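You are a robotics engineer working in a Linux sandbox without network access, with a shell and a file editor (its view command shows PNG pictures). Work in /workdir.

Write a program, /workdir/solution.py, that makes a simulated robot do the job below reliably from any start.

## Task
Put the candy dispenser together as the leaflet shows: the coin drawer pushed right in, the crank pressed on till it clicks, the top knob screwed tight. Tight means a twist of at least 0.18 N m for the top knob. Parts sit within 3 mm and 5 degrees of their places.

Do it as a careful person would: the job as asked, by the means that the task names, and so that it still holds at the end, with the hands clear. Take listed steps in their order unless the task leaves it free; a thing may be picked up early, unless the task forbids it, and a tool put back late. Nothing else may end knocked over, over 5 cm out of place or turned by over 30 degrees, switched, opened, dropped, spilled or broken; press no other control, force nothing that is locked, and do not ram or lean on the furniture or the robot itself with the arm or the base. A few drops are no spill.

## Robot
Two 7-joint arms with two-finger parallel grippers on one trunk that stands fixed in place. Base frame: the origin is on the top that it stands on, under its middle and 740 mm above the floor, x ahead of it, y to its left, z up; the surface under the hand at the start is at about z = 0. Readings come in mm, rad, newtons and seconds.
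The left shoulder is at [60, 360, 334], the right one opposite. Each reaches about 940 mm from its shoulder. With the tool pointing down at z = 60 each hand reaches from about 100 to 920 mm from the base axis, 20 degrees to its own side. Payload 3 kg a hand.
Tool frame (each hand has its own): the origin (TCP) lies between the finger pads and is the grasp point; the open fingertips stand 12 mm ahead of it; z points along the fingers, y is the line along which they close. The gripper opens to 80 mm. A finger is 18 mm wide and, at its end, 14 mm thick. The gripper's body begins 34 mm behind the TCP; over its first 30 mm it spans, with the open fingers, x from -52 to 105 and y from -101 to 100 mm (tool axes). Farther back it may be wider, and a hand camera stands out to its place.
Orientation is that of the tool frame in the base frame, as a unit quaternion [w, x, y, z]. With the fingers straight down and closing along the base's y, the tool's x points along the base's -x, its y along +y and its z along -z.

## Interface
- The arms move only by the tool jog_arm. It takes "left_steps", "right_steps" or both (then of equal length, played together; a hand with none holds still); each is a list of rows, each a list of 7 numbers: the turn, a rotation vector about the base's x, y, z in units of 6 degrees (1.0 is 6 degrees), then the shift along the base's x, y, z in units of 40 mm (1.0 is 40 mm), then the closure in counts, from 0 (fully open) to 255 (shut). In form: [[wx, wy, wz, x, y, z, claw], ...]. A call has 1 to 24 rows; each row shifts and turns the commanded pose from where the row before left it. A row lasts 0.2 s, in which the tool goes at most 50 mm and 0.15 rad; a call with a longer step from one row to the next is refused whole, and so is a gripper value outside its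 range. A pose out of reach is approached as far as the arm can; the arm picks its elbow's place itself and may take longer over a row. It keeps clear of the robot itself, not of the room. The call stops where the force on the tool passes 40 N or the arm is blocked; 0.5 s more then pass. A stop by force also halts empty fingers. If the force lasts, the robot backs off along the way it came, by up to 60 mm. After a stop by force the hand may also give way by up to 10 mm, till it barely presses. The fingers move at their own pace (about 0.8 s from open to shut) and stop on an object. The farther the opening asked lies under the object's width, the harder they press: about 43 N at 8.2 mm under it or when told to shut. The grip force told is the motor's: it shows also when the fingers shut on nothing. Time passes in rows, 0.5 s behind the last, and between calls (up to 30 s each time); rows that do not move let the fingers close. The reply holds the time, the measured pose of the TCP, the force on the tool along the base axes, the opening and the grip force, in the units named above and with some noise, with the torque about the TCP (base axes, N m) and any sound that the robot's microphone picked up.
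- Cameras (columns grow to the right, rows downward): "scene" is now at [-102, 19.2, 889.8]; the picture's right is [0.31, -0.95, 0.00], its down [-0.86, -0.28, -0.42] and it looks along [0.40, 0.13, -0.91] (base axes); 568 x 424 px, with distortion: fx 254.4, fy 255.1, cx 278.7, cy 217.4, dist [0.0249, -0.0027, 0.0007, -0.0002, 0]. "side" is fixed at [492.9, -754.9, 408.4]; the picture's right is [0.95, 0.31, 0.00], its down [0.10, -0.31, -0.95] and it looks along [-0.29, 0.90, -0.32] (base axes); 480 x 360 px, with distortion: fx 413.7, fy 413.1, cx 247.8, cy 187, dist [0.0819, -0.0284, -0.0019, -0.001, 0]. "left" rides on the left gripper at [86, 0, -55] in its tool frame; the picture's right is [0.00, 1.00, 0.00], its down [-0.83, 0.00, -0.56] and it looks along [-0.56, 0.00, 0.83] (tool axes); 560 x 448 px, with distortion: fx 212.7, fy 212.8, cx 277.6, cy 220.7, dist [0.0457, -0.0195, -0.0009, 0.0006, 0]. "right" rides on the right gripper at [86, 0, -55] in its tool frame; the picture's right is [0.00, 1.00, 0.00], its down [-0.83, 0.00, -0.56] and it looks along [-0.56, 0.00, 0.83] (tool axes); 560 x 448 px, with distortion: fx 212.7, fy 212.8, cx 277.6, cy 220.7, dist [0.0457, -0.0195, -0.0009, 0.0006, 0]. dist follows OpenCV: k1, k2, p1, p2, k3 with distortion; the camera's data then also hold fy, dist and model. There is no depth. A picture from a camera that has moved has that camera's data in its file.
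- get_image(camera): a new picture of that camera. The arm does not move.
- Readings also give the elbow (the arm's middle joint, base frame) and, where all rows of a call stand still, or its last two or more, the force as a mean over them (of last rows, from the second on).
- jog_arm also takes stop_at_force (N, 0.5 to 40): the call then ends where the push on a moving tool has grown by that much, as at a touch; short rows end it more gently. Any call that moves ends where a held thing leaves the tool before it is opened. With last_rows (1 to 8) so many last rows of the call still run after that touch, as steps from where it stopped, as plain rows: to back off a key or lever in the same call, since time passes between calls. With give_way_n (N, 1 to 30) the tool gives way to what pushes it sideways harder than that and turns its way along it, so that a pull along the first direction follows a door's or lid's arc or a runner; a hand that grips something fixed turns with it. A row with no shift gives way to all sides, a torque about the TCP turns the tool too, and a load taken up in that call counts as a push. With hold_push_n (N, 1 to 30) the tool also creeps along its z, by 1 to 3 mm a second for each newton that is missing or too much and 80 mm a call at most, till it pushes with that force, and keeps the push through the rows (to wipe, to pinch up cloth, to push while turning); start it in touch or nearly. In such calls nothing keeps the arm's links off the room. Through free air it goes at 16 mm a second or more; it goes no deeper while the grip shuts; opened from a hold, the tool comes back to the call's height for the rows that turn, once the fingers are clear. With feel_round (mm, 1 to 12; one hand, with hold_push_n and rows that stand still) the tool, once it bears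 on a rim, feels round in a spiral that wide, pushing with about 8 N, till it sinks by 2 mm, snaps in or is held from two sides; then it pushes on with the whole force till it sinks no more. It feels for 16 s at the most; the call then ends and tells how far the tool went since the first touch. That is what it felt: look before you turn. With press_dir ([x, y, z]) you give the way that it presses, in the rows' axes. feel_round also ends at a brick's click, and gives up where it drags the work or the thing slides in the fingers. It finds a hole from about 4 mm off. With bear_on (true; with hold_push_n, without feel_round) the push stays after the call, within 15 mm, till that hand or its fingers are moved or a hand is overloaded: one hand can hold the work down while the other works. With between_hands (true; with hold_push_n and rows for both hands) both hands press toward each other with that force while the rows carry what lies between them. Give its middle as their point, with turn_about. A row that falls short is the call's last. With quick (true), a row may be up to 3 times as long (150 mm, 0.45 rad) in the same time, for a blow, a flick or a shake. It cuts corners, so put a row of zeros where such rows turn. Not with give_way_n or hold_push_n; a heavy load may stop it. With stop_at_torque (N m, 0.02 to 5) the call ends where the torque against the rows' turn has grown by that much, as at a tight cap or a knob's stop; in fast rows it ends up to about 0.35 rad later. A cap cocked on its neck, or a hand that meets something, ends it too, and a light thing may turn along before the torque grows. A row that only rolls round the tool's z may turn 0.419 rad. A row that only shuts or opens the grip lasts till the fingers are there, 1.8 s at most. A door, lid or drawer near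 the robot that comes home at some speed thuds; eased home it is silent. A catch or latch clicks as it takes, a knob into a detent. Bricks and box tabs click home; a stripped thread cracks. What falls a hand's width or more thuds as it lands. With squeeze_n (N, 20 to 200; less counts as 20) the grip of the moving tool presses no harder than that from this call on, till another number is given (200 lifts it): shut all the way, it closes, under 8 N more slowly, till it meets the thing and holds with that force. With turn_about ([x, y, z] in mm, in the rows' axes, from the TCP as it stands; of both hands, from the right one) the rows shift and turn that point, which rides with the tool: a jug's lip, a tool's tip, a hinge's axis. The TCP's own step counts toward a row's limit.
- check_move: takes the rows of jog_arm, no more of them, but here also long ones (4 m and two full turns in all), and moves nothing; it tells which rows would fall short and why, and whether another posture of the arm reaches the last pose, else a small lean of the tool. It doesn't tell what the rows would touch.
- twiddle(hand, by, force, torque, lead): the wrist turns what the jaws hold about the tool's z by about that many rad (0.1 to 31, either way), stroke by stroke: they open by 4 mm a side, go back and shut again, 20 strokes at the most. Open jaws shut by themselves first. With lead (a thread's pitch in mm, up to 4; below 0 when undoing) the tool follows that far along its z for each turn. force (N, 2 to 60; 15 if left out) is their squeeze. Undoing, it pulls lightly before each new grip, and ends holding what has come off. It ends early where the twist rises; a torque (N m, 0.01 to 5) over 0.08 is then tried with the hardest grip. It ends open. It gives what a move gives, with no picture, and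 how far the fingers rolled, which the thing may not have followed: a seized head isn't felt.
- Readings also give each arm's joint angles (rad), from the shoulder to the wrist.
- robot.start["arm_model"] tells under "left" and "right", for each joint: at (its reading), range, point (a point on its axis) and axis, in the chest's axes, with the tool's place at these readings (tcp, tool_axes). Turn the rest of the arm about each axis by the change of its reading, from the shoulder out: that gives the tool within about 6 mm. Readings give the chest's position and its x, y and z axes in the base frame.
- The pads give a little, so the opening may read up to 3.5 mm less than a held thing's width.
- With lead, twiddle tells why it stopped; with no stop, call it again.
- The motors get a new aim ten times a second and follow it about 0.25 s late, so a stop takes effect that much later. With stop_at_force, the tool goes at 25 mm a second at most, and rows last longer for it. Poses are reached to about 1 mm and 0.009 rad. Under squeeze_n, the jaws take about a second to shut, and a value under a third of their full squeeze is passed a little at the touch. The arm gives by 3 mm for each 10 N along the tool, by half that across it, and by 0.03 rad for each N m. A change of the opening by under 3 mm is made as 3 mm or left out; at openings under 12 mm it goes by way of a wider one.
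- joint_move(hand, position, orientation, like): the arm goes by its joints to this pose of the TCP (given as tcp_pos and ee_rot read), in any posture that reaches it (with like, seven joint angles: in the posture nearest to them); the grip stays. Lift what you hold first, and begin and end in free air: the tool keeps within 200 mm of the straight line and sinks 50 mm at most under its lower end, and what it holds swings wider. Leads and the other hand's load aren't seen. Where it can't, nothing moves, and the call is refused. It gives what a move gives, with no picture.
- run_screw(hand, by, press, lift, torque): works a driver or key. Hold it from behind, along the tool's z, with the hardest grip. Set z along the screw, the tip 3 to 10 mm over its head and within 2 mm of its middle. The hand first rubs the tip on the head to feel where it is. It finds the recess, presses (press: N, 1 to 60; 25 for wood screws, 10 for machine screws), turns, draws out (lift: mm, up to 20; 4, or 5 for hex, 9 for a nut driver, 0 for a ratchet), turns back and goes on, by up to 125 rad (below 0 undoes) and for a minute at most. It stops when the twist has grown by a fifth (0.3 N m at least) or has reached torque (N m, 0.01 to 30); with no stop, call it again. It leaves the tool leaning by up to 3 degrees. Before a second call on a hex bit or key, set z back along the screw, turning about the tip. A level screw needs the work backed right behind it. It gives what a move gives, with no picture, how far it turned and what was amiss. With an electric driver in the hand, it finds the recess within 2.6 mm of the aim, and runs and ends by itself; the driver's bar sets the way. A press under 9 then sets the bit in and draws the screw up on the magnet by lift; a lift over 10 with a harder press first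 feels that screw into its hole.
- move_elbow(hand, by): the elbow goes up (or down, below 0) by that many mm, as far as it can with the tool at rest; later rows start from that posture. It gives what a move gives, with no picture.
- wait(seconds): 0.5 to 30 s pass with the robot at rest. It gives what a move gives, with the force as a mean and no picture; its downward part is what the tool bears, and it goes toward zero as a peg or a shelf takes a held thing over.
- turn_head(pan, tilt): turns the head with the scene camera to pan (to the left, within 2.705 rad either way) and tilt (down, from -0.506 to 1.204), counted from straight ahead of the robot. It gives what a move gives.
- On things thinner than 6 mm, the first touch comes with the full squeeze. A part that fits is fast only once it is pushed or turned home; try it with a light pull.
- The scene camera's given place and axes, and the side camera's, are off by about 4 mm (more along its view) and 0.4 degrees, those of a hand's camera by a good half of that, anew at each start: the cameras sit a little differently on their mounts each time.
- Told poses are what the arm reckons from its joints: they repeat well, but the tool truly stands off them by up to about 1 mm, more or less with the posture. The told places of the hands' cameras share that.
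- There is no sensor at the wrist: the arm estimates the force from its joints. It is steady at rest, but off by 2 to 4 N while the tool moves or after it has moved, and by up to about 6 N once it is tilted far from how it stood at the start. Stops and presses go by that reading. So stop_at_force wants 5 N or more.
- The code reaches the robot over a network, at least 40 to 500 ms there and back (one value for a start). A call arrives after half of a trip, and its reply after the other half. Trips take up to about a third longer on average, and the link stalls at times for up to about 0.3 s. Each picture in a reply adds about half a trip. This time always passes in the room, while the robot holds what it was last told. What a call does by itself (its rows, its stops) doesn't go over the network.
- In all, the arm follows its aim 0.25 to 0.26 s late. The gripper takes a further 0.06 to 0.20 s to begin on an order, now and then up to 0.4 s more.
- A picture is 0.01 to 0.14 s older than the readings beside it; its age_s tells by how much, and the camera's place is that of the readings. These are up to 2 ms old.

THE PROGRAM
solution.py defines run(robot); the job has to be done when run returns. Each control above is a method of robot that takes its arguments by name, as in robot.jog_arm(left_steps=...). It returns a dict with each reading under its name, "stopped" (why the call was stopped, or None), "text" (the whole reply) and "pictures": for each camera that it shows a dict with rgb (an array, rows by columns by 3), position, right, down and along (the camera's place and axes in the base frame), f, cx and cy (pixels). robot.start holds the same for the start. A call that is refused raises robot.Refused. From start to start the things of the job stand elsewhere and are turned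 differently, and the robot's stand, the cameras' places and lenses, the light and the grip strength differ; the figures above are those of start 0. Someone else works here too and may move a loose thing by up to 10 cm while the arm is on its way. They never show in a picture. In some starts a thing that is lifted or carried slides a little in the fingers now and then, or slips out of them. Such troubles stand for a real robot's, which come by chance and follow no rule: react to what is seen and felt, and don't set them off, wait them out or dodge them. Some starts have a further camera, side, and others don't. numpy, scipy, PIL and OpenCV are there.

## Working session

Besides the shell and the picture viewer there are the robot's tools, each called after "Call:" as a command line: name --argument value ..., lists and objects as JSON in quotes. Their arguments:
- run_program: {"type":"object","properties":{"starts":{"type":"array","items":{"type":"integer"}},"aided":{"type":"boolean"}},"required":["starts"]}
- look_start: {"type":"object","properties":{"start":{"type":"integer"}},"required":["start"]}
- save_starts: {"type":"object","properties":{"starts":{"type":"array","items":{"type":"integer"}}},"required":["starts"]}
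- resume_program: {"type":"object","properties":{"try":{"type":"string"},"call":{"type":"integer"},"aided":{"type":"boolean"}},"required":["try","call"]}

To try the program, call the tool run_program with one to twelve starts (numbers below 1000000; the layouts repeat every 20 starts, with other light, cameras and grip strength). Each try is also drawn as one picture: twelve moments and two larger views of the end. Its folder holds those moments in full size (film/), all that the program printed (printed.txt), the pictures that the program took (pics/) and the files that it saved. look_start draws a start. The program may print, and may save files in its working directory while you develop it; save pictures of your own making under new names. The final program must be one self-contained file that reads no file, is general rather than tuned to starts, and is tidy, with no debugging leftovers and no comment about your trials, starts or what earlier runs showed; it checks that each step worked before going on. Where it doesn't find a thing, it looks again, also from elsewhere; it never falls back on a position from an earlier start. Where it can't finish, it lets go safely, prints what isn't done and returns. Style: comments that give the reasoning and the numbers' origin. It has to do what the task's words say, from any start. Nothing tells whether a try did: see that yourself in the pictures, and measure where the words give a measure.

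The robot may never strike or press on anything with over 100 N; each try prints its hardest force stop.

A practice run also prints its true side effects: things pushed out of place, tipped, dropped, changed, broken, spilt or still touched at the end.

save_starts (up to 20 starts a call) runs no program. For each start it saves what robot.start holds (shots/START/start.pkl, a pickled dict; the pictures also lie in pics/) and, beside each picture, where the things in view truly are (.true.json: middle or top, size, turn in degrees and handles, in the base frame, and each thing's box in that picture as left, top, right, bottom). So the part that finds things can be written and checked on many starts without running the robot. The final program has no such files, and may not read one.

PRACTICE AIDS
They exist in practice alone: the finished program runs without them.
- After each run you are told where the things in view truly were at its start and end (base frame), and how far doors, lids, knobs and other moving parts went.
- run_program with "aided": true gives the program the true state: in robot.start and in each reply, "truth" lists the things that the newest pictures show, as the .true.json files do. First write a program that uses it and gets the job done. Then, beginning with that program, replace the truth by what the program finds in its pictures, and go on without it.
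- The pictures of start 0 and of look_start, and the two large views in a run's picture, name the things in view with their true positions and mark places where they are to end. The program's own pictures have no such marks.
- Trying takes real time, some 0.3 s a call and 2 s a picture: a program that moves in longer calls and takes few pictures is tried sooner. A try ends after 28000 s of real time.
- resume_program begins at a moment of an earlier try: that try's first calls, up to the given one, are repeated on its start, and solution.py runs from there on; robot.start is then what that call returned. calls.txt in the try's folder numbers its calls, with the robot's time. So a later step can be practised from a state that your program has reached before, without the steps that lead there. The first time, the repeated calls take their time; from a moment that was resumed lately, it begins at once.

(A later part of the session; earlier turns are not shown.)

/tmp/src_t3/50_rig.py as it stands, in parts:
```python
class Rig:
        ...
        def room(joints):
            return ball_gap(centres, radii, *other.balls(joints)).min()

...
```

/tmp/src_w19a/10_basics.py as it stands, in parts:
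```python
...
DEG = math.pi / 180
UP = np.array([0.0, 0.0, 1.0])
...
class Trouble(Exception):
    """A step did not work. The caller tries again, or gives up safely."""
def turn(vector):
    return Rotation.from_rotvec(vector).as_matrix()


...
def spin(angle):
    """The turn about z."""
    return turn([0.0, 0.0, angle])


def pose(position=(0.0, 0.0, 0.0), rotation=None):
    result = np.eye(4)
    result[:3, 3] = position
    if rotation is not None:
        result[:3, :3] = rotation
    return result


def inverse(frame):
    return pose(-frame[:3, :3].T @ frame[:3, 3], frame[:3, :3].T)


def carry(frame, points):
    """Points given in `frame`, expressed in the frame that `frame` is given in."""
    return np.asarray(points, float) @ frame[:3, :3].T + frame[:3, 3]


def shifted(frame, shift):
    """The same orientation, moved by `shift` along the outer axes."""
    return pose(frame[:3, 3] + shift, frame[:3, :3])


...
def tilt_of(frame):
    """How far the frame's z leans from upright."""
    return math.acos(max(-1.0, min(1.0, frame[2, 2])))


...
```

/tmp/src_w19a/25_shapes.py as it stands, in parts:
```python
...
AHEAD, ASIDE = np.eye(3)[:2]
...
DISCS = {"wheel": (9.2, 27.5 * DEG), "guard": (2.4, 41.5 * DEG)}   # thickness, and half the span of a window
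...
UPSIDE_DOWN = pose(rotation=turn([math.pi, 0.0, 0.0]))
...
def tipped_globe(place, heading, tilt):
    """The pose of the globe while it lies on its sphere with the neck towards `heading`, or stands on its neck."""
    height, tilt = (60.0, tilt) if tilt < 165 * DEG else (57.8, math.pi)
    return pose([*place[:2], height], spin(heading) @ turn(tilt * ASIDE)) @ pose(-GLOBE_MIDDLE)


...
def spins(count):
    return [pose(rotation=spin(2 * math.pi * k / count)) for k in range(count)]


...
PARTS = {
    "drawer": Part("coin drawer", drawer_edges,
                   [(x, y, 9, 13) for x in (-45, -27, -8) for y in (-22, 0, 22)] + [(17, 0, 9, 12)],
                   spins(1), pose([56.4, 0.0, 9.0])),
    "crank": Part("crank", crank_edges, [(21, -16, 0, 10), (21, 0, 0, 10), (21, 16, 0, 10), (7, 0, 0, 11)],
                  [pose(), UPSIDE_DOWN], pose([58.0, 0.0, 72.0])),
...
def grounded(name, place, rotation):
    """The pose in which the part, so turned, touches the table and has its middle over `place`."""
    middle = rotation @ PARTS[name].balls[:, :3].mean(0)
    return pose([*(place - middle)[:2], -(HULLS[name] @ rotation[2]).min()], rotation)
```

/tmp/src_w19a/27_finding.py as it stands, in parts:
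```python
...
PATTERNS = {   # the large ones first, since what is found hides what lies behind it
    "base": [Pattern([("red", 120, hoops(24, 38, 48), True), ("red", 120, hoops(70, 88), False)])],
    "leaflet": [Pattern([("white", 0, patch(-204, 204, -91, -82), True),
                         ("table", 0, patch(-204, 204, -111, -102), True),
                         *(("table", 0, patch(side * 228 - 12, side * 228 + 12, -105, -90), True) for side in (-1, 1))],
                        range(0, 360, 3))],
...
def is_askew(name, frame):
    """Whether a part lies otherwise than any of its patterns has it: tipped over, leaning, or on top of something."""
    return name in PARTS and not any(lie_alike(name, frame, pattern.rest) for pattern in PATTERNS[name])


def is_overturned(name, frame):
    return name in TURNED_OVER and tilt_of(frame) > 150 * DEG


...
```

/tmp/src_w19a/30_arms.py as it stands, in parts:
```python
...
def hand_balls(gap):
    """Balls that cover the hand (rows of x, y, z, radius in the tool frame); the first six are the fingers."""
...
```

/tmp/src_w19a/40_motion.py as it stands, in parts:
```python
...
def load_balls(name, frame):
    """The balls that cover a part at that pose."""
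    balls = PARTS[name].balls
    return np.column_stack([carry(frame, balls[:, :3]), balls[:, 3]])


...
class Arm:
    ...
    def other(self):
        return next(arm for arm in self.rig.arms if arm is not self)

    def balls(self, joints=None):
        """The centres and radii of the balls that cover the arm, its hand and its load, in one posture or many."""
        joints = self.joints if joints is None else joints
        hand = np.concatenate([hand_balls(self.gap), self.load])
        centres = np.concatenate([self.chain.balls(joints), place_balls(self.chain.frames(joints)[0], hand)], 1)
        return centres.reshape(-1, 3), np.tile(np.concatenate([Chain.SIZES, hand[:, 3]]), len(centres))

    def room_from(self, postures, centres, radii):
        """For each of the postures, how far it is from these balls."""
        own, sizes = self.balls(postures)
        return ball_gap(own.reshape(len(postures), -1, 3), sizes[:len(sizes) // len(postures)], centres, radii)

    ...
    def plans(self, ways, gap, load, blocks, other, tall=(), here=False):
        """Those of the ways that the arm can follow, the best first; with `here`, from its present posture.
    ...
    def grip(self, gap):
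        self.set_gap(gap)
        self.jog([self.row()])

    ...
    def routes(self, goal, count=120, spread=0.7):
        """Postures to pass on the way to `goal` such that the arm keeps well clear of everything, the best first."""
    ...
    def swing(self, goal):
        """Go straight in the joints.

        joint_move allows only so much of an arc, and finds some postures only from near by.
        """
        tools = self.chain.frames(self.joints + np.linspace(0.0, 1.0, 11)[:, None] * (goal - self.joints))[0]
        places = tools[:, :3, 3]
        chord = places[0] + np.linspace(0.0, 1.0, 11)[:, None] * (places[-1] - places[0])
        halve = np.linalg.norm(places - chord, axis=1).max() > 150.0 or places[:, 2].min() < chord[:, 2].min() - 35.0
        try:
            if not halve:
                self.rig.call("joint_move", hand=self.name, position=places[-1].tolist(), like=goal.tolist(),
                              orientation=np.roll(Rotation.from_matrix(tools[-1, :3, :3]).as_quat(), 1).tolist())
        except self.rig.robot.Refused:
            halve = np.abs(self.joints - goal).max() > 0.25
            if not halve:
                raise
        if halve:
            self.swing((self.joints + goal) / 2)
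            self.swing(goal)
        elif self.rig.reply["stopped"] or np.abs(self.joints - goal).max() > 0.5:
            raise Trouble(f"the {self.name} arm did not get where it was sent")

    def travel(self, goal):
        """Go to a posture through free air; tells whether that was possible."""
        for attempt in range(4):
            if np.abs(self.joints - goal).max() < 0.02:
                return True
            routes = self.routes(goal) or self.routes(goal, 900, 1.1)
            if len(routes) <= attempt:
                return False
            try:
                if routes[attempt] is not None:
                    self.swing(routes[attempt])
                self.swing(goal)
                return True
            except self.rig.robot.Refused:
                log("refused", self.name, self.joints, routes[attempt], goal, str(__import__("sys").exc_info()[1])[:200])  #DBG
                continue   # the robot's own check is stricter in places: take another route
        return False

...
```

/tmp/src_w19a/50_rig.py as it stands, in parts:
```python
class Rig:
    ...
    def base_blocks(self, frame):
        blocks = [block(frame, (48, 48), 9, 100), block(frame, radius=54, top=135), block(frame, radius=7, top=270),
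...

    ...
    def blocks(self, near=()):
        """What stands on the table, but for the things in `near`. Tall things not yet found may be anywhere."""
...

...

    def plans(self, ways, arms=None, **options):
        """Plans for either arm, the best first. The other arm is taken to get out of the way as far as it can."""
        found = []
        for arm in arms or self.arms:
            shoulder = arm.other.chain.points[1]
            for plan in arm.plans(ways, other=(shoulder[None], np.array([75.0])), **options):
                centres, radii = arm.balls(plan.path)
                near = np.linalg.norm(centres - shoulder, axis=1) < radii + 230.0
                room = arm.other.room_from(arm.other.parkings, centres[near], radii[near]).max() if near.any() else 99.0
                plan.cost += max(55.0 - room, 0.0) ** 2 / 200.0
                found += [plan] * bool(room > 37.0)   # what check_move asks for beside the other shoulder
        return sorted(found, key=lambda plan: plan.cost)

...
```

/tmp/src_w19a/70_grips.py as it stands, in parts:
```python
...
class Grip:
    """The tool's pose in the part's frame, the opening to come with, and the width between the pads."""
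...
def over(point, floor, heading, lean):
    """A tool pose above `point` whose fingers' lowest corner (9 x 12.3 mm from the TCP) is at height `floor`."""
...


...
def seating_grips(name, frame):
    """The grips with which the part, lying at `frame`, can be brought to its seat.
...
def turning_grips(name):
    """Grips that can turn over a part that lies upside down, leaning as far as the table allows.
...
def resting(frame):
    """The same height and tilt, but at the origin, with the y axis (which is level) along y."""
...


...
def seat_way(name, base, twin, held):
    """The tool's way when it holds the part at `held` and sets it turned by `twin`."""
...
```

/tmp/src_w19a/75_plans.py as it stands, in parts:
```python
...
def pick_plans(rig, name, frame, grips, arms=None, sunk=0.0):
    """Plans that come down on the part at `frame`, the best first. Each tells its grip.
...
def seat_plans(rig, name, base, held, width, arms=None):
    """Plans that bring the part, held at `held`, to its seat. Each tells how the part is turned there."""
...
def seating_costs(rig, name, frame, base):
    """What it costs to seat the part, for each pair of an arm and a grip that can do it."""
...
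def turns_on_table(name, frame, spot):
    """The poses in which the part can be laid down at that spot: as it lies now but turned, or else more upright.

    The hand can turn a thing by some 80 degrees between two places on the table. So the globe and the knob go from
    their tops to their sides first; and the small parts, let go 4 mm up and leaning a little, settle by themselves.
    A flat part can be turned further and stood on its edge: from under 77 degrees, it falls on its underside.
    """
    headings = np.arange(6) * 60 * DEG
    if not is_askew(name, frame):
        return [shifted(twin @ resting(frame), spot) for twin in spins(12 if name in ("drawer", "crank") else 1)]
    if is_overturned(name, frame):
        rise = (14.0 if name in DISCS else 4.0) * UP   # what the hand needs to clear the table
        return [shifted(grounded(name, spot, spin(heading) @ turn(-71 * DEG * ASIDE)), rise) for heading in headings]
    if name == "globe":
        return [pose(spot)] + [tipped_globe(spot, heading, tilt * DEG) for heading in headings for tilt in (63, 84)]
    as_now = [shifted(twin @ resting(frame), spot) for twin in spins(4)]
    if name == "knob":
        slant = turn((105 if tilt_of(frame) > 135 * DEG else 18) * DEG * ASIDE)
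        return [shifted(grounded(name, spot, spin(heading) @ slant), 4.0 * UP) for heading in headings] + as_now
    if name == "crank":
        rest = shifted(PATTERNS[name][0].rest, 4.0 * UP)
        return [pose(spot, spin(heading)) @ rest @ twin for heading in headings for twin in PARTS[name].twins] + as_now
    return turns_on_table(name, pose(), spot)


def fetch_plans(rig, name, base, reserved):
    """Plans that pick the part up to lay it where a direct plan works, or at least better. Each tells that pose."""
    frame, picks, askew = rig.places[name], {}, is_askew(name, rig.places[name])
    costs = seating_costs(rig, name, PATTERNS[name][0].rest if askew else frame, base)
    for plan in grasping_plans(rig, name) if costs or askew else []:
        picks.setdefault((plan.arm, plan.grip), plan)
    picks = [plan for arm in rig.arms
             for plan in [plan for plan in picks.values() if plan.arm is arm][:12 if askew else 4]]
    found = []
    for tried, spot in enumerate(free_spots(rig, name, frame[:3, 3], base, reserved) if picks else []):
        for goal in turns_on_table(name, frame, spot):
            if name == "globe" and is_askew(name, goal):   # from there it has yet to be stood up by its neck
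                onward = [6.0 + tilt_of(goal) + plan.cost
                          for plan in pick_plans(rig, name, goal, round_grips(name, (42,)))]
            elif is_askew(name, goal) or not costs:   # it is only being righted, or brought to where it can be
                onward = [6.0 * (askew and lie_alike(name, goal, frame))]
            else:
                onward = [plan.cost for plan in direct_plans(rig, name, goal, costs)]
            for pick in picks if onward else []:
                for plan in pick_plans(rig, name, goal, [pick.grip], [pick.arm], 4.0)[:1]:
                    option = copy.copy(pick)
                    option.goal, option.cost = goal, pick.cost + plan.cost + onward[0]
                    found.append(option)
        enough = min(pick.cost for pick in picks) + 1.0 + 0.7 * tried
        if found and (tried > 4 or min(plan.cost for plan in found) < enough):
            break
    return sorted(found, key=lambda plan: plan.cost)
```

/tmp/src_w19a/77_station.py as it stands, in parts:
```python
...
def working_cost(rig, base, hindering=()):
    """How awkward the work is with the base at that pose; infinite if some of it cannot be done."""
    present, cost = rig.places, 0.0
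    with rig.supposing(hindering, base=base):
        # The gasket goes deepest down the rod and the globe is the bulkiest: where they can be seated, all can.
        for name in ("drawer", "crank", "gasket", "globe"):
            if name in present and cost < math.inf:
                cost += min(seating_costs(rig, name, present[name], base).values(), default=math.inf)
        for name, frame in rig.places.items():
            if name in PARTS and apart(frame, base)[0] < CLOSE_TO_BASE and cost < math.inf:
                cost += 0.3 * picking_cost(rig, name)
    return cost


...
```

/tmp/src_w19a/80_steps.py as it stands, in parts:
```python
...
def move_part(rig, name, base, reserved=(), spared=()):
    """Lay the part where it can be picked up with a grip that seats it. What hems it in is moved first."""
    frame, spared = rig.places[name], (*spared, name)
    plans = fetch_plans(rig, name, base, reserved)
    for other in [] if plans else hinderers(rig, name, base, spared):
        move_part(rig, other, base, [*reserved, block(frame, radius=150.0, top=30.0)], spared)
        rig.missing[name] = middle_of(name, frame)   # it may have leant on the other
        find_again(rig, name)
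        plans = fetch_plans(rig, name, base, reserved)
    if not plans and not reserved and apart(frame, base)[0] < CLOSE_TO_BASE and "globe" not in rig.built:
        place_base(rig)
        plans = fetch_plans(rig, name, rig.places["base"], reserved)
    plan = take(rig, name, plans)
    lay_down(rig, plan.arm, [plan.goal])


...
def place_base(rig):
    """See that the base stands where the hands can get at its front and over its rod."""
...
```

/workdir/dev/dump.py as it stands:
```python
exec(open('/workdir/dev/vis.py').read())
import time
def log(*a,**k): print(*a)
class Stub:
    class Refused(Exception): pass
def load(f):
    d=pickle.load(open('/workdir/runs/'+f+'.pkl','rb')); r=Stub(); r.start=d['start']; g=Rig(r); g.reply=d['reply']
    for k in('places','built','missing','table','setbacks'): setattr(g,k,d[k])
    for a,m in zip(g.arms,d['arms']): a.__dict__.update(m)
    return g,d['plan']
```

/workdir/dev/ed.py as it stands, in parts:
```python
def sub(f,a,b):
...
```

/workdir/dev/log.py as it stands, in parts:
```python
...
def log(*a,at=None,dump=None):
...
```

```bash
cd /workdir && python3 - <<'E'
exec(open('dev/ed.py').read())
sub('40_motion.py','''    def balls(self, joints=None):
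        """The centres and radii of the balls that cover the arm, its hand and its load, in one posture or many."""
        joints = self.joints if joints is None else joints
        hand = np.concatenate([hand_balls(self.gap), self.load])
''','''    def balls(self, joints=None, hand=None):
        """The centres and radii of the balls that cover the arm, its hand and its load, in one posture or many."""
        joints = self.joints if joints is None else joints
        hand = np.concatenate([hand_balls(self.gap), self.load]) if hand is None else hand
''')
sub('50_rig.py','''    def plans(self, ways, arms=None, **options):
        """Plans for either arm, the best first. The other arm is taken to get out of the way as far as it can."""
        found = []
''','''    def plans(self, ways, arms=None, **options):
        """Plans for either arm, the best first. The other arm is taken to get out of the way as far as it can."""
        # Beside the other shoulder, check_move asks for 37 mm of room. A load can do with 20 mm less.
        hand, found = np.concatenate([hand_balls(options["gap"]), options["load"] - [0.0, 0.0, 0.0, 20.0]]), []
''')
sub('50_rig.py','''arm.balls(plan.path)
''','''arm.balls(plan.path, hand)
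''')
sub('50_rig.py','''   # what check_move asks for beside the other shoulder''','')
sub('40_motion.py','''"""Go straight in the joints.
''','''"""Go straight in the joints; tells whether the arm came to that posture.
''')
sub('40_motion.py','''                raise
        if halve:
            self.swing((self.joints + goal) / 2)
            self.swing(goal)
        elif self.rig.reply["stopped"] or np.abs(self.joints - goal).max() > 0.5:
            raise Trouble(f"the {self.name} arm did not get where it was sent")
''','''                return False
        if halve:
            return self.swing((self.joints + goal) / 2) and self.swing(goal)
        if self.rig.reply["stopped"]:
            raise Trouble(f"the {self.name} arm did not get where it was sent")
        return np.abs(self.joints - goal).max() < 0.5
''')
sub('40_motion.py','''        for attempt in range(4):
            if np.abs''','''        for attempt in range(4):   # the robot's own check is stricter in places: then another route is taken
            if np.abs''')
s=open('src/40_motion.py').read()
a=s.index("            try:\n                if routes[attempt] is not None"); b=s.index("        return False\n\n    def find_parkings")
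s=s[:a]+'''            if (routes[attempt] is None or self.swing(routes[attempt])) and self.swing(goal):
                return True
            log("refused", self.name, self.joints, routes[attempt], goal)  #DBG
'''+s[b:]
open('src/40_motion.py','w').write(s)
E
grep -n "\.swing(" src/*.py; sed -n '/^def fetching_grips/,/^def resting/p' src/70_grips.py; grep -n "def overturned_grips" -A25 src/70_grips.py;  sed -n 1,200p runs/101_start231/log.txt | grep -n -A22 "d01" | cut -c1-200; awk '{print $1,$2,$4}' runs/100_start231/calls.txt | awk 'BEGIN{p=0}{ if($2-p>15) print $0, "gap", $2-p; p=$2}' | tr '\n' ';'
```

```text
src/40_motion.py:357:            return self.swing((self.joints + goal) / 2) and self.swing(goal)
src/40_motion.py:370:            if (routes[attempt] is None or self.swing(routes[attempt])) and self.swing(goal):
def fetching_grips(name, frame, leans):
    """The grips that are good enough to move the part to another place on the table."""
    if is_overturned(name, frame):
        return turning_grips(name)
    if name == "drawer":   # by its handle, without leaning over its front plate; across its tray; or by its back wall
        holds = [((17.0, 0.0), 1.8, 0, 44.0, 15.0), ((-20.0, 0.0), 3.0, 0, 80.0, 58.0),
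                 ((-53.0, 0.0), 6.0, 90, 24.0, 3.0)]
        return [Grip(over(point, floor, (heading + side) * DEG, lean * DEG), opening, width, cost=0.4 * k)
                for k, (point, floor, heading, opening, width) in enumerate(holds)
                for side in (0, 180) for lean in leans if k > 0 or lean * math.cos(side * DEG) < 16]
    if name == "crank":    # by the ends of its bar, across one of them, or by its hub
        holds = [(21.3 * AHEAD, ASIDE, 70.0, 46.0, 0.0), (7.0 * AHEAD, UP, 36.0, 18.0, 0.8)]
        holds += [((21.3, side * 19.0, 0.0), axis, 34.0, 13.0, 0.4) for side in (-1, 1) for axis in (AHEAD, UP)]
        return [grip for hold in holds for grip in pinches(frame, leans, *hold)]
    if name == "knob" and is_askew(name, frame):
        # Across its head, to stand it up. It is nearly a ball, so any other way will do to get it out of a corner.
        axes = [frame[:3, :3].T @ spin(angle * DEG) @ frame[:3, 1] for angle in range(30, 180, 30)]
        return (pinches(frame, leans, 16.3 * UP, ASIDE, 50.0, 27.0, 0.0)
                + [grip for axis in axes for grip in pinches(frame, leans, 12.5 * UP, axis, 50.0, 28.0, 4.5)])
    if name == "globe" and is_askew(name, frame):
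        # By its neck, which alone can stand it up, or by the 7 mm high wall of its foot.
        by_foot = [Grip(UPSIDE_DOWN @ over((38.3, 0.0), -6.0, side * 90 * DEG, lean * DEG),
                        26.0, 5.0, 6.0 + abs(lean) / 40.0) for side in (-1, 1) for lean in leans]
        return by_foot + round_grips(name, leans) * (tilt_of(frame) < NECK_OUT_OF_REACH)
    return round_grips(name, leans)


def resting(frame):
42: 217/111 v11 SETBACK it slipped out of the fingers [d01]
43- 227/112 v12 find dome 0.92 | true-est [2. 0. 0.]
44- 227/115 v12 find drawer 0.84 | true-est [3. 0. 0.] yaw 4
45- 227/115 v12 find globe 0.32 | true-est [ 6.  10.   0.5]
46- 276/169 v16 fallen drawer 4 0.55 [(0.6, 5), (0.59, 5), (0.58, 5), (0.57, 175), (0.56, 175)]
47- 276/169 v16 lies drawer 0 0 | true-est [0.1 0.5 0. ] yaw 0
48- 311/170 v16 take drawer left lean 45 cost 1.98
49- 313/171 v17 find drawer 0.83 | true-est [0.9 2.9 0. ] yaw -6
50- 313/171 v17 find globe 0.05 | true-est [  1.1 -16.5   0.5]
51- 317/171 v18 lying drawer 0.75 159 | true-est [ 1.1 -0.  -0. ] yaw -0
52- 339/172 v19 base 0.51 555 | true-est [1.1 0.  0.4] yaw 0
53- 346/172 v20 base 0.64 254 | true-est [ 0.8 -0.6 -0.3] yaw 0
54- 353/172 v21 doorstep 0.30 [-0.3  0.   0. ] | true-est [ 1.3 -0.4 -0. ] yaw 0
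55- 353/172 v21 base 0.51 183 | true-est [ 0.4 -0.8 -0.2] yaw 0
56- 370/172 v22 base 0.54 230 | true-est [-0.1 -0.3 -3. ] yaw 0
57- 370/172 v22 deep 0.00 0.68 9.44 | true-est [ 0.4 -1.4 -0.4] yaw 0
58- 376/172 v22 STEP pushing the drawer home
59- 382/173 v23 base 0.71 554 | true-est [ 2.2 -0.8  0.6] yaw 0
60- 388/173 v24 base 0.55 220 | true-est [ 0.4 -0.4 -0.2] yaw 0
61- 400/174 v25 base 0.44 286 | true-est [ 0.  -0.2  0.9] yaw 0
62- 400/174 v25 out 0.14 [ 6.2 -4.5  1.5] | true-est [ 0.9 -0.6  0. ] yaw 0
63- 405/174 v25 STEP putting on the crank
64- 428/189 v25 take crank left lean 15 cost 6.60
20 60.4 joint_move gap 32.4;50 154.2 joint_move gap 32.8;90 262.1 joint_move gap 27.6;151 424.1 joint_move gap 33.7;155 443.8 joint_move gap 17.5;185 531.1 joint_move gap 32.8;206 580.1 joint_move gap 21.1;235 665.9 joint_move gap 32.1;270 776.3 joint_move gap 33.5;274 795.5 joint_move gap 17;303 887.9 joint_move gap 33.9;324 937.6 joint_move gap 18.8;356 1034.3 joint_move gap 32.7;393 1149.4 joint_move gap 32.8;434 1274.5 joint_move gap 32.7;455 1321.5 joint_move gap 18.9;487 1419.0 joint_move gap 33.1;494 1447.2 joint_move gap 16.4;526 1539.4 joint_move gap 32.1;533 1565.1 joint_move gap 15.3;
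```

```bash
cd /workdir && sed -n '/^def turning_grips/,/^def fetching_grips/p' src/70_grips.py; sed -n '/^def over(/,/^def round_grips/p' src/70_grips.py | head -60; sed -n '/^def find_again/,/^def zzz/p' src/60_survey.py | grep -v '#DBG' | head -60; sed -n 140,215p runs/100_start231/calls.txt | awk '{printf "%s:%s:%s ",$1,$2,substr($4,1,5)}'; cat dev/uv.py
```

```text
def turning_grips(name):
    """Grips that can turn over a part that lies upside down, leaning as far as the table allows.

    The drawer is taken by its handle and the dome by its 6 mm high lip. The discs are 1 mm narrower
    than the jaws open, and are pushed into line as the fingers come in aslant past their sides.
    """
    points, floor, opening, width = dict(
        drawer=([(17.0, 0.0)], -10.5, 44.0, 15.0), dome=([(0.0, -44.4), (0.0, 44.4)], -4.8, 24.0, 3.5),
    ).get(name, ([(3.0, 0.0)], -10.0, 80.0, 79.0))
    return [Grip(UPSIDE_DOWN @ over(point, floor, heading * DEG, lean * DEG), opening, width)
            for point in points for heading, lean in ((0, -35), (180, 58))]


def fetching_grips(name, frame, leans):
def over(point, floor, heading, lean):
    """A tool pose above `point` whose fingers' lowest corner (9 x 12.3 mm from the TCP) is at height `floor`."""
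    return tool_pose([*point, floor + 12.3 * math.cos(lean) + 9.0 * abs(math.sin(lean))], heading, lean)


def crank_grips(frame):
    """Across the ends of its bar, so that the pads line it up. The leans are those that it has on the pin."""
    grips, middle = [], carry(frame, 21.3 * AHEAD)
    for twin in PARTS["crank"].twins:
        for lean in (33, 41, 60):
            tool = frame @ twin @ tool_pose([0.0, 0.0, 0.0], math.pi, lean * DEG)
            if tool[2, 2] < 0.0 and LEANS[0] < math.asin(tool[2, 0]) < LEANS[1]:
                tool = over(middle[:2], max(middle[2] - 11.0, 1.2), bearing(tool[:3, 0]), math.asin(tool[2, 0]))
                grips.append(Grip(inverse(frame) @ tool, 70.0, 46.0))
    return grips


def round_grips(name, leans):
def find_again(rig, name):
    """Find a thing anew, and the parts that it may have knocked against. Repeated setbacks call for more views."""
    place, fell = rig.missing[name][:2], name not in rig.places or is_askew(name, rig.places[name])
    jostled = [other for other in rig.places
               if other in PARTS and other != name and math.dist(rig.places[other][:2, 3], place) < 350.0]
    doubts = search(rig, [name], [tuple(place), *FIRST_VIEWS * (rig.setbacks % 3 == 0 < rig.setbacks)], jostled)
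    if doubts and (name == "base" or doubts[name] is None):
        raise Trouble(f"the {title_of(name)} is not to be found")
    rig.places |= doubts
    if name in PARTS and (fell or doubts or rig.setbacks > 1 or name == "globe"):
        measure_fallen(rig, name, name in doubts)
    del rig.missing[name]


def has_moved(name, before, now):
    """Whether two poses of a part differ by more than those found by its pattern do."""
    distance = math.dist(middle_of(name, before), middle_of(name, now))
    if name == "globe" or is_askew(name, before):   # these match their patterns only vaguely
        return distance > 26.0
    return distance > 14.0 or all(apart(before @ twin, now)[1] > 0.35 for twin in PARTS[name].twins)


def check_place(rig, view, name):
    """See that neither the part has been moved, nor a tall one into the hand's way. Tells whether the part shows."""
    bounds = rig.places[name][:2, 3] + np.array([[-190.0], [190.0]])
    near = [other for other in {name, "globe"} & set(rig.places)
            if apart(rig.places[other], rig.places[name])[0] < 300.0]
    before = dict(rig.places)
    doubts = locate(rig, [view], near, bounds=bounds)
    moved = [other for other in near if has_moved(other, before[other], rig.places[other])]
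    rig.places = before | {other: rig.places[other] for other in moved}
    if moved:
        raise Trouble(f"the {title_of(moved[0])} has been moved")
    return name not in doubts


def measure_base(rig, views):
    """The base's pose from close views."""
    edges, turns = (topped_edges, 0.0) if "dome" in rig.built else (base_edges, 0.1)
    spread, reach = [5.0, 5.0, 0.7, 0.0, 0.0, turns], (9, 6, 4, 2.5, 1.5, 1.5)
    found = fit(views, edges, rig.places["base"], spread, reach)
    if found.support < 0.45:
        found = best_fit(views, edges, rig.places["base"], spread, apart_by=7.0, reach=reach)
    if found.support < 0.25 or found.count < 40:
        rig.missing["base"] = rig.places["base"][:3, 3]
        raise Trouble("the base is not where it was")
    rig.places["base"] = shifted(found.frame, -found.frame[2, 3] * UP)   # its height is known better than it is seen
    return rig.places["base"]


def survey(rig):
    """Find out where the hands' cameras truly sit, and where everything is."""
    for arm in rig.arms:
        arm.mount = true_mount(rig.reply["pictures"][arm.name], arm.gap).frame
    for arm in rig.arms:
        arm.follow(shifted(overhead(arm.tool), 70.0 * UP))
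    for name in search(rig, list(PATTERNS), FIRST_VIEWS):
        raise Trouble(f"the {title_of(name)} is not to be found")
140:373.7:jog_a 141:374.2:check 142:376.3:jog_a 143:376.9:get_i 144:380.1:jog_a 145:382.9:joint 146:384.0:jog_a 147:384.5:check 148:386.8:jog_a 149:387.2:get_i 150:390.4:jog_a 151:424.1:joint 152:425.3:jog_a 153:425.8:check 154:426.3:get_i 155:443.8:joint 156:445.0:jog_a 157:445.5:check 158:447.7:jog_a 159:448.1:get_i 160:451.1:jog_a 161:454.1:joint 162:456.6:joint 163:459.3:joint 164:462.5:joint 165:464.4:jog_a 166:464.9:check 167:466.4:joint 168:468.6:jog_a 169:469.1:get_i 170:472.2:jog_a 171:475.4:joint 172:477.8:joint 173:480.6:joint 174:481.8:jog_a 175:482.3:check 176:484.5:jog_a 177:485.1:get_i 178:488.1:jog_a 179:490.9:joint 180:492.1:jog_a 181:492.6:check 182:494.9:jog_a 183:495.3:get_i 184:498.3:jog_a 185:531.1:joint 186:532.4:jog_a 187:532.9:check 188:533.4:get_i 189:537.0:joint 190:538.1:jog_a 191:538.6:check 192:539.1:get_i 193:542.2:joint 194:543.4:jog_a 195:544.0:check 196:544.4:get_i 197:547.8:joint 198:548.9:jog_a 199:549.5:check 200:550.0:get_i 201:553.7:joint 202:554.9:jog_a 203:555.4:check 204:558.5:joint 205:559.0:get_i 206:580.1:joint 207:581.3:jog_a 208:581.8:check 209:583.9:jog_a 210:584.3:get_i 211:587.1:jog_a 212:589.9:joint 213:592.0:joint 214:595.4:joint 215:598.5:joint # views from a try's own pics/ folder (needs shots/START/start.pkl from save_starts)
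exec(open('/workdir/dev/dump.py').read())
_M={}
def UV(run,n,gap=80.):
    st=int(run.split('start')[1]); f=glob.glob(f'/workdir/runs/{run}/pics/{n:03d}_*.png')[0]; hand=f[:-4].split('_')[-1]
    if (st,hand) not in _M:
        s=pickle.load(open(f'/workdir/shots/{st}/start.pkl','rb')); p=s['pictures'][hand]
        tool=pose(s[hand+'_tcp_pos'],Rotation.from_quat(np.roll(s[hand+'_ee_rot'],-1)).as_matrix())
        _M[st,hand]=(inverse(tool)@told(p),true_mount(p,s[hand+'_finger_gap']).frame)
    d=json.load(open(f[:-4]+'.json')); d['rgb']=cv2.imread(f)[...,::-1].copy()
    tool=told(d)@inverse(_M[st,hand][0]); return View(d,tool@_M[st,hand][1],tool,gap)
```

```bash
cd /workdir && grep -n -A3 -E "^def (is_overturned|is_askew|lie_alike)" src/*.py | cut -d- -f3- | head -24; python3 - <<'E'
exec(open('dev/ed.py').read())
sub('70_grips.py','''        return turning_grips(name)
''','''        # The drawer can be turned over from one side only, so it may first have to be carried off by its tray.
        by_tray = [Grip(UPSIDE_DOWN @ over((-22.0, 0.0), -15.0, side * DEG, lean * DEG), 80.0, 58.0, 2.0)
                   for side in (0, 180) for lean in leans]
        return turning_grips(name) + by_tray * (name == "drawer")
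''')
sub('75_plans.py','''    if is_overturned(name, frame):
        rise = (14.0 if name in DISCS else 4.0) * UP   # what the hand needs to clear the table
        return [shifted(grounded(name, spot, spin(heading) @ turn(-71 * DEG * ASIDE)), rise) for heading in headings]
    if name == "globe":
        return [pose(spot)] + [tipped_globe(spot, heading, tilt * DEG) for heading in headings for tilt in (63, 84)]
    as_now = [shifted(twin @ resting(frame), spot) for twin in spins(4)]
''','''    if name == "globe":
        return [pose(spot)] + [tipped_globe(spot, heading, tilt * DEG) for heading in headings for tilt in (63, 84)]
    as_now = [shifted(twin @ resting(frame), spot) for twin in spins(4)]
    if is_overturned(name, frame):
        rise = (14.0 if name in DISCS else 4.0) * UP   # what the hand needs to clear the table
        on_edge = [shifted(grounded(name, spot, spin(heading) @ turn(-71 * DEG * ASIDE)), rise) for heading in headings]
        return on_edge + as_now * (name == "drawer")
''')
sub('75_plans.py','''            elif is_askew(name, goal) or not costs:''','''            elif is_overturned(name, goal):
                onward = [6.0 + plan.cost for plan in pick_plans(rig, name, goal, turning_grips(name))]
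            elif is_askew(name, goal) or not costs:''')
E
cat > /tmp/a.py <<'E'
exec(open('dev/dump.py').read())
g,_=load('101_start224/d02')
arm=g.arms[0]; base=g.places['base']
print([round(p.cost,2) for p in seat_plans(g,'globe',base,arm.held,arm.gap,[arm])][:5])
arm.holds=None
for n in ('globe','ring','dome','knob'):
    print(n,{(a.name):round(c,2) for (a,gr),c in sorted(seating_costs(g,n,PATTERNS[n][0].rest,base).items(),key=lambda kv:-kv[1])})
g,_=load('101_start231/d01'); g.missing={}; g.setbacks=1
g.places['base']=pose([282,253,0],spin(-92*DEG))
for x,y,yaw in ((187,-90,-172),(187,-90,-7),(300,20,30)):
    f=grounded('drawer',np.zeros(3),spin(yaw*DEG)@UPSIDE_DOWN[:3,:3]@turn(4*DEG*ASIDE))
    f=shifted(f,([x,y,0]-carry(f,[-14,0,11]))*[1,1,0]); g.places['drawer']=f
    t=time.time(); pl=fetch_plans(g,'drawer',g.places['base'],())
    print(f[:3,3],len(pl),round(time.time()-t),[(p.arm.name,p.grip.width,round(p.cost,1),p.goal[:2,3],round(tilt_of(p.goal)/DEG),round(math.asin(p.way[-1][2,0])/DEG)) for p in pl[:4]])
E
python3 /tmp/a.py;  sed -n 50,92p runs/100_start231/calls.txt | awk '{printf "%s:%s:%s ",$1,$2,substr($4,1,5)}'
```

```text
src/27_finding.py:133:def lie_alike(name, first, second, slack=1.0):
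    """Whether two poses of a part have the same height and tilt, within so many mm at its rim."""
    return any(np.all(np.abs(first[2] - (second @ twin)[2]) < slack * np.array([0.03, 0.03, 0.03, 1.0]))
               for twin in PARTS[name].twins[:2])

src/27_finding.py:139:def is_askew(name, frame):
    """Whether a part lies otherwise than any of its patterns has it: tipped over, leaning, or on top of something."""
    return name in PARTS and not any(lie_alike(name, frame, pattern.rest) for pattern in PATTERNS[name])


src/27_finding.py:144:def is_overturned(name, frame):
    return name in TURNED_OVER and tilt_of(frame) > 150 * DEG


[]
globe {}
ring {}
dome {}
knob {}
[173.93 -91.84  21.95] 133 13 [('left', 58.0, 10.4, array([560., 510.]), 176, 19), ('left', 58.0, 10.5, array([590., 450.]), 176, 19), ('left', 58.0, 10.5, array([590., 450.]), 176, 4), ('left', 58.0, 10.5, array([560., 510.]), 176, 4)]
[200.1  -91.61  21.95] 169 20 [('left', 58.0, 10.3, array([470., 540.]), 176, 38), ('left', 58.0, 10.3, array([470., 540.]), 176, 26), ('left', 58.0, 10.3, array([500., 480.]), 176, 38), ('left', 58.0, 10.4, array([560., 510.]), 176, 26)]
[311.43  26.6   21.95] 51 8 [('left', 15.0, 1.3, array([552.12, 523.66]), 71, -31), ('left', 15.0, 1.3, array([552.12, 523.66]), 71, -31), ('left', 15.0, 1.6, array([552.12, 523.66]), 71, 54), ('left', 15.0, 1.6, array([552.12, 523.66]), 71, 54)]
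50:154.2:joint 51:156.7:joint 52:159.6:joint 53:162.8:joint 54:164.7:jog_a 55:165.1:check 56:166.7:jog_a 57:167.3:get_i 58:169.8:jog_a 59:173.2:jog_a 60:174.8:jog_a 61:176.8:jog_a 62:178.8:jog_a 63:180.6:jog_a 64:181.8:jog_a 65:183.6:jog_a 66:186.3:jog_a 67:189.1:jog_a 68:192.1:jog_a 69:193.9:jog_a 70:195.3:jog_a 71:197.3:jog_a 72:200.0:joint 73:203.0:joint 74:206.2:joint 75:207.4:jog_a 76:207.8:check 77:208.5:get_i 78:217.3:joint 79:218.4:jog_a 80:219.0:check 81:219.6:get_i 82:223.7:joint 83:224.9:jog_a 84:225.4:check 85:225.8:get_i 86:232.2:joint 87:233.4:jog_a 88:233.9:check 89:234.5:get_i 90:262.1:joint 91:263.7:jog_a 92:264.3:check 
```

```bash
cd /workdir && cat > /tmp/a.py <<'E'
exec(open('dev/dump.py').read())
g,_=load('101_start224/d01'); g.missing={}
base=g.places['base']; print(base[:3,3],[a.gap for a in g.arms])
print({(a.name):round(c,2) for (a,gr),c in seating_costs(g,'globe',g.places['globe'],base).items()})
g2,_=load('101_start224/d02'); print([a.gap for a in g2.arms],g2.places['base'][:3,3])
held,w=inverse(seating_grips('globe',pose())[0].tool),66
for gg in (g,g2):
  for gap in (25,66,80,82):
    a=gg.arms[0]; sh=a.other.chain.points[1]; load_=load_balls('globe',held)
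    ways=[seat_way('globe',base,t,held) for t in PARTS['globe'].twins]; R=[]
    for plan in a.plans(ways,other=(sh[None],np.array([75.])),gap=w+16,load=load_,blocks=gg.blocks(('globe','base')),tall=gg.base_blocks(base)):
        row=[]
        for hand in (hand_balls(gap),np.concatenate([hand_balls(gap),load_-[0,0,0,20]]),np.concatenate([hand_balls(gap),load_])):
            c,r=a.balls(plan.path,hand); near=np.linalg.norm(c-sh,axis=1)<r+230
            row.append(a.other.room_from(a.other.parkings,c[near],r[near]).max() if near.any() else 99)
        R.append(row)
    print(gap,np.max(R,0))
print(load_, hand_balls(80))
E
python3 /tmp/a.py; grep -n "def ball_gap" -A10 src/*.py | cut -d- -f3-;  sed -n '/    def plans(self, ways, arms/,/return sorted/p' src/50_rig.py
```

```text
[ 149.68 -151.63    0.  ] [79.9, 79.9]
{}
[66.4, 79.9] [ 149.68 -151.63    0.  ]
25 [46.53 34.2  34.2 ]
66 [46.53 34.2  34.2 ]
80 [46.53 34.2  34.2 ]
82 [46.53 34.2  34.2 ]
25 [46.59 34.2  34.2 ]
66 [46.59 34.2  34.2 ]
80 [46.59 34.2  34.2 ]
82 [46.59 34.2  34.2 ]
[[ 0.   0.  64.5 61.1]] [[   0.  -47.    2.   10.]
 [   0.   47.    2.   10.]
 [   0.  -54.  -12.   10.]
 [   0.   54.  -12.   10.]
 [   0.  -59.  -27.   10.]
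 [   0.   59.  -27.   10.]
 [   0.  -84.  -52.   24.]
 [   0.  -56.  -52.   24.]
 [   0.  -28.  -52.   24.]
 [   0.    0.  -52.   24.]
 [   0.   28.  -52.   24.]
 [   0.   56.  -52.   24.]
 [   0.   84.  -52.   24.]
 [   0.  -70.  -80.   33.]
 [   0.  -35.  -80.   33.]
 [   0.    0.  -80.   33.]
 [   0.   35.  -80.   33.]
 [   0.   70.  -80.   33.]
 [ -40.   -8.  -56.   17.]
 [ -40.    8.  -56.   17.]
 [ -38.    0.  -84.   22.]
 [  90.   -9.  -64.   21.]
 [  90.    9.  -64.   21.]
 [  58.    0.  -82.   24.]
 [   0.    0. -135.   48.]
 [  58.    0. -142.   34.]
 [ -58.    0. -142.   34.]]
src/30_arms.py:123:def ball_gap(centres, radii, others, other_radii):
    """The least distance between two sets of balls."""
    square = ((centres ** 2).sum(-1)[..., :, None] + (others ** 2).sum(-1)[..., None, :]
              - 2 * centres @ np.swapaxes(others, -1, -2))
    return (np.sqrt(np.maximum(square, 0.0)) - radii[:, None] - other_radii).min((-1, -2))


def robot_blocks(chains):
    """The camera mast (foot, plate and the pole that leans back) and the arms' feet and columns."""
    origin = pose()
    blocks = [block(origin, radius=60, top=50), block(origin, (100, 35), 2, 112, (-25, 0))]
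    def plans(self, ways, arms=None, **options):
        """Plans for either arm, the best first. The other arm is taken to get out of the way as far as it can."""
        # Beside the other shoulder, check_move asks for 37 mm of room. A load can do with 20 mm less.
        hand, found = np.concatenate([hand_balls(options["gap"]), options["load"] - [0.0, 0.0, 0.0, 20.0]]), []
        for arm in arms or self.arms:
            shoulder = arm.other.chain.points[1]
            for plan in arm.plans(ways, other=(shoulder[None], np.array([75.0])), **options):
                centres, radii = arm.balls(plan.path, hand)
                near = np.linalg.norm(centres - shoulder, axis=1) < radii + 230.0
                room = arm.other.room_from(arm.other.parkings, centres[near], radii[near]).max() if near.any() else 99.0
                plan.cost += max(55.0 - room, 0.0) ** 2 / 200.0
                found += [plan] * bool(room > 37.0)
        return sorted(found, key=lambda plan: plan.cost)
```

```bash
cd /workdir && cat > /tmp/a.py <<'E'
exec(open('dev/dump.py').read())
g,_=load('101_start224/d01'); g.missing={}
for n in PARTS: g.places.pop(n,None)
for x,y in ((150,-150),(160,-140),(150,-130),(150,-110),(180,-150),(210,-175),(210,-200),(235,-225),(260,-275),(285,-325),(310,-350),(150,0),(150,74),(202,175),(209,220)):
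    b=pose([x,y,0]); g.places['base']=b; t=time.time()
    print(x,y,*['%s %.1f'%(n,min(seating_costs(g,n,PATTERNS[n][0].rest,b).values(),default=99)) for n in('wheel','guard','gasket','globe','ring','dome','knob')],'%.1fs'%(time.time()-t))
E
python3 /tmp/a.py
```

```text
150 -150 wheel 0.1 guard 0.1 gasket 0.1 globe 99.0 ring 99.0 dome 99.0 knob 99.0 6.7s
160 -140 wheel 0.1 guard 0.1 gasket 0.1 globe 0.4 ring 0.9 dome 1.2 knob 1.3 5.4s
150 -130 wheel 0.1 guard 0.1 gasket 0.1 globe 0.3 ring 1.1 dome 0.7 knob 1.0 6.3s
150 -110 wheel 0.1 guard 0.1 gasket 0.1 globe 0.1 ring 0.1 dome 0.1 knob 0.1 6.8s
180 -150 wheel 0.1 guard 0.1 gasket 0.1 globe 0.1 ring 0.8 dome 0.5 knob 0.7 6.4s
210 -175 wheel 0.1 guard 0.1 gasket 0.1 globe 0.1 ring 0.1 dome 0.2 knob 0.3 7.4s
210 -200 wheel 0.1 guard 0.1 gasket 0.1 globe 0.4 ring 1.6 dome 1.2 knob 1.6 5.4s
235 -225 wheel 0.1 guard 0.1 gasket 0.1 globe 0.1 ring 0.1 dome 0.2 knob 0.3 5.6s
260 -275 wheel 0.1 guard 0.1 gasket 0.1 globe 0.3 ring 0.1 dome 0.1 knob 0.1 6.0s
285 -325 wheel 0.1 guard 0.1 gasket 0.1 globe 0.5 ring 0.3 dome 0.3 knob 0.3 4.1s
310 -350 wheel 0.1 guard 0.1 gasket 0.1 globe 99.0 ring 0.3 dome 0.4 knob 0.4 6.0s
150 0 wheel 0.1 guard 0.1 gasket 0.1 globe 0.4 ring 0.2 dome 0.3 knob 0.2 5.0s
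150 74 wheel 0.1 guard 0.1 gasket 0.1 globe 0.1 ring 0.1 dome 0.1 knob 0.1 6.4s
202 175 wheel 0.2 guard 0.2 gasket 0.2 globe 0.1 ring 0.7 dome 0.6 knob 0.9 5.7s
209 220 wheel 0.2 guard 0.2 gasket 0.2 globe 2.6 ring 99.0 dome 99.0 knob 99.0 4.5s
```

```bash
cd /workdir && python3 - <<'E'
exec(open('dev/ed.py').read())
sub('77_station.py','''        # The gasket goes deepest down the rod and the globe is the bulkiest: where they can be seated, all can.
        for name in ("drawer", "crank", "gasket", "globe"):''','''        # The gasket stands for the parts that a leaning hand seats, the knob for those of an upright one.
        for name in ("knob", "globe", "drawer", "crank", "gasket"):''')
sub('77_station.py','''("knob", "globe", "drawer", "crank", "gasket")''','''("drawer", "knob", "crank", "gasket", "globe")''')
sub('50_rig.py','''bool(room > 37.0)''','''bool(room > 37.0 - min(self.setbacks, 8))''')
sub('50_rig.py','''check_move asks for 37 mm of room''','''check_move asks for up to 37 mm of room''')
sub('80_steps.py','''        else:
            place_base(rig)
''','''        elif "globe" not in rig.built:
            place_base(rig)
''')
E
grep -n "knob" src/70_grips.py | head; cat > /tmp/a.py <<'E'
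import glob,cv2,numpy as np
fs=sorted(glob.glob('runs/100_start231/pics/0[3-8]*.png')); print(fs)
fs=fs[-7:]+sorted(glob.glob('runs/100_start225/film/*'))[:0]
ims=[cv2.resize(cv2.imread(f),(420,336))[::-1,::-1] for f in fs[:6]]
cv2.imwrite('/tmp/z.png',np.vstack([np.hstack(ims[:3]),np.hstack(ims[3:])]))
E
python3 /tmp/a.py; sed -n 26,42p runs/101_start231/log.txt | cut -c1-160; awk '$1>165 && $1<220' runs/101_start231/full.txt | cut -c1-130 | sed 's/jog_arm//; s/{.stop_at_force.: 8.0}/SF/'
```

```text
9:THREADED = ("wheel", "guard", "dome", "knob")   # these have a hub, whose bore leaves the rod 0.3 mm a side
43:        "knob": (0.0, 8.0, 56.0, 27.0)}[name]
121:    if name == "knob" and is_askew(name, frame):
140:LET_GO = {"wheel": 72.0, "guard": 56.0, "gasket": 2.5, "globe": 0.0, "ring": 3.0, "dome": 0.0, "knob": 0.0}
['runs/100_start231/pics/031_right.png', 'runs/100_start231/pics/052_left.png', 'runs/100_start231/pics/057_left.png', 'runs/100_start231/pics/062_left.png', 'runs/100_start231/pics/072_right.png']
 100/ 76 v6 find drawer 0.86 | true-est [ 1.  -0.7  0. ] yaw 2
 100/ 76 v6 find ring 0.00 | true-est [-42.  -61.    0.5]
 100/ 76 v6 find globe 0.73 | true-est [3.  1.  0.5]
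 100/ 76 v6 front [None, None, None, None]
 111/ 77 v7 front [None, None, None, np.float64(0.0)]
 111/ 90 v7 here 6.84
 111/ 90 v7 STEP putting on the coin drawer
 146/107 v7 take drawer left lean 0 cost 2.32
 148/108 v8 find drawer 0.90 | true-est [-1.  -2.7  0. ] yaw 2
 153/108 v9 lying drawer 0.73 162 | true-est [-0.4 -0.8 -0. ] yaw 1
 187/109 v9 laid drawer 0 lean 0 short 3.71 | true-est [2. 1. 2.] yaw 0
 198/110 v9 take drawer left lean 45 cost 1.90
 200/110 v10 find drawer 0.84 | true-est [3. 2. 0.] yaw 0
 200/110 v10 find globe 0.04 | true-est [  2.  -19.    0.5]
 204/111 v11 lying drawer 0.74 159 | true-est [ 1.7  0.4 -0. ] yaw -0
 217/111 v11    > stopped in row 10 (left hand): the held thing left the tool; the commanded pose is now the measured one
 217/111 v11 SETBACK it slipped out of the fingers [d01]
165.3 v9  left 3 rows d=[-0.3  0.6  0.4] claw 115  | pos [267.3, -4.0, 15.0] F [0.1, 0.2, 1.0] M [0.03, 0.21, -0.08] gap 43
166.9 v9  left 1 rows d=[0. 0. 0.] claw 255  | pos [267.3, -4.0, 14.8] F [0.2, 0.3, 1.2] M [0.03, 0.21, -0.07] gap 15.1 | 
171.1 v9  left 16 rows d=[  1.5   0.6 324.2] claw 255  | pos [268.1, -3.3, 338.5] F [-0.3, 0.4, 0.7] M [0.04, 0.11, -0.06] 
175.1 v9 joint_move left   | pos [516.6, 479.0, 339.2] F [0.7, -0.2, 1.3] M [0.04, 0.28, -0.15] gap 15.1 | 
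178.0 v9  left 7 rows d=[  -0.1    1.  -259.2] claw 255  | pos [516.9, 479.7, 79.9] F [1.1, -0.3, -0.1] M [-0.09, 0.1, -0.1
180.8 v9  left 5 rows d=[ -0.4   0.3 -38.4] claw 255  | pos [515.8, 481.3, 41.5] F [0.1, 0.6, -0.6] M [-0.12, 0.02, -0.15] 
184.1 v9  left 12 rows d=[  0.7  -1.3 -26. ] claw 255 SF | pos [517.0, 480.4, 20.7] F [1.2, 1.1, 0.4] M
185.8 v9  left 4 rows d=[-0.5 -0.4 -5.2] claw 255 SF | pos [517.0, 480.5, 19.3] F [0.8, -0.2, -0.1] M [
187.4 v9  left 3 rows d=[-0.5 -0.5 -3.8] claw 255 SF | pos [517.7, 480.9, 18.4] F [0.5, 0.6, 5.4] M [-0
189.3 v9  left 1 rows d=[0. 0. 0.] claw 149  | pos [517.6, 481.0, 18.2] F [0.5, -1.0, 1.5] M [0.09, 0.14, -0.08] gap 33.1 |
193.5 v9  left 16 rows d=[ -1.  -2. 321.] claw 149  | pos [515.9, 478.1, 336.9] F [0.4, 0.0, 0.4] M [-0.06, 0.1, -0.18] gap
196.7 v9 joint_move left   | pos [518.8, 480.2, 340.8] F [2.1, 0.2, 0.9] M [0.08, 0.01, -0.27] gap 33.1 | 
198.0 v9  left 1 rows d=[0. 0. 0.] claw 115  | pos [518.8, 480.3, 340.8] F [2.1, 0.3, 1.0] M [0.07, 0.0, -0.26] gap 44.3 | 
200.1 v9  left 3 rows d=[ 0.2 -0.3  0.1] claw 115  | pos [518.8, 480.3, 340.8] F [2.1, 0.3, 1.1] M [0.07, -0.01, -0.26] gap
204.2 v10  left 9 rows d=[   0.2   -0.3 -258.9] claw 115  | pos [519.5, 479.9, 81.7] F [1.5, 0.8, 0.8] M [0.01, -0.01, -0.0
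207.3 v11  left 5 rows d=[ -0.2   0.9 -38.8] claw 115  | pos [519.1, 480.9, 43.3] F [1.4, 0.9, 1.7] M [-0.02, -0.03, -0.04]
210.7 v11  left 12 rows d=[  0.2  -0.1 -26.4] claw 115 SF | pos [518.7, 480.8, 16.4] F [0.9, 0.9, 1.0] 
212.3 v11  left 3 rows d=[0.6 0.  0.5] claw 115  | pos [519.3, 480.6, 17.0] F [2.1, 0.7, 1.3] M [-0.01, 0.05, -0.08] gap 44
213.9 v11  left 1 rows d=[0. 0. 0.] claw 255  | pos [519.3, 480.6, 17.0] F [1.8, 0.8, 1.3] M [-0.01, 0.03, -0.08] gap 15.8 
216.8 v11  left 17 rows d=[ -0.5  -0.3 324. ] claw 255  | pos [519.2, 480.1, 133.3] F [1.1, 1.4, 0.4] M [0.09, 0.01, -0.17]
218.3 v11  left 1 rows d=[0. 0. 0.] claw 198  | pos [519.2, 480.2, 133.2] F [1.1, 1.0, 0.2] M [0.11, 0.03, -0.2] gap 18.0 |Traceback (most recent call last):
  File "/tmp/a.py", line 5, in <module>
    cv2.imwrite('/tmp/z.png',np.vstack([np.hstack(ims[:3]),np.hstack(ims[3:])]))
                             ~~~~~~~~~^^^^^^^^^^^^^^^^^^^^^^^^^^^^^^^^^^^^^^^^^
    return _nx.concatenate(arrs, 0, dtype=dtype, casting=casting)
           ~~~~~~~~~~~~~~~^^^^^^^^^^^^^^^^^^^^^^^^^^^^^^^^^^^^^^^
ValueError: all the input array dimensions except for the concatenation axis must match exactly, but along dimension 1, the array at index 0 has size 1260 and the array at index 1 has size 840
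```

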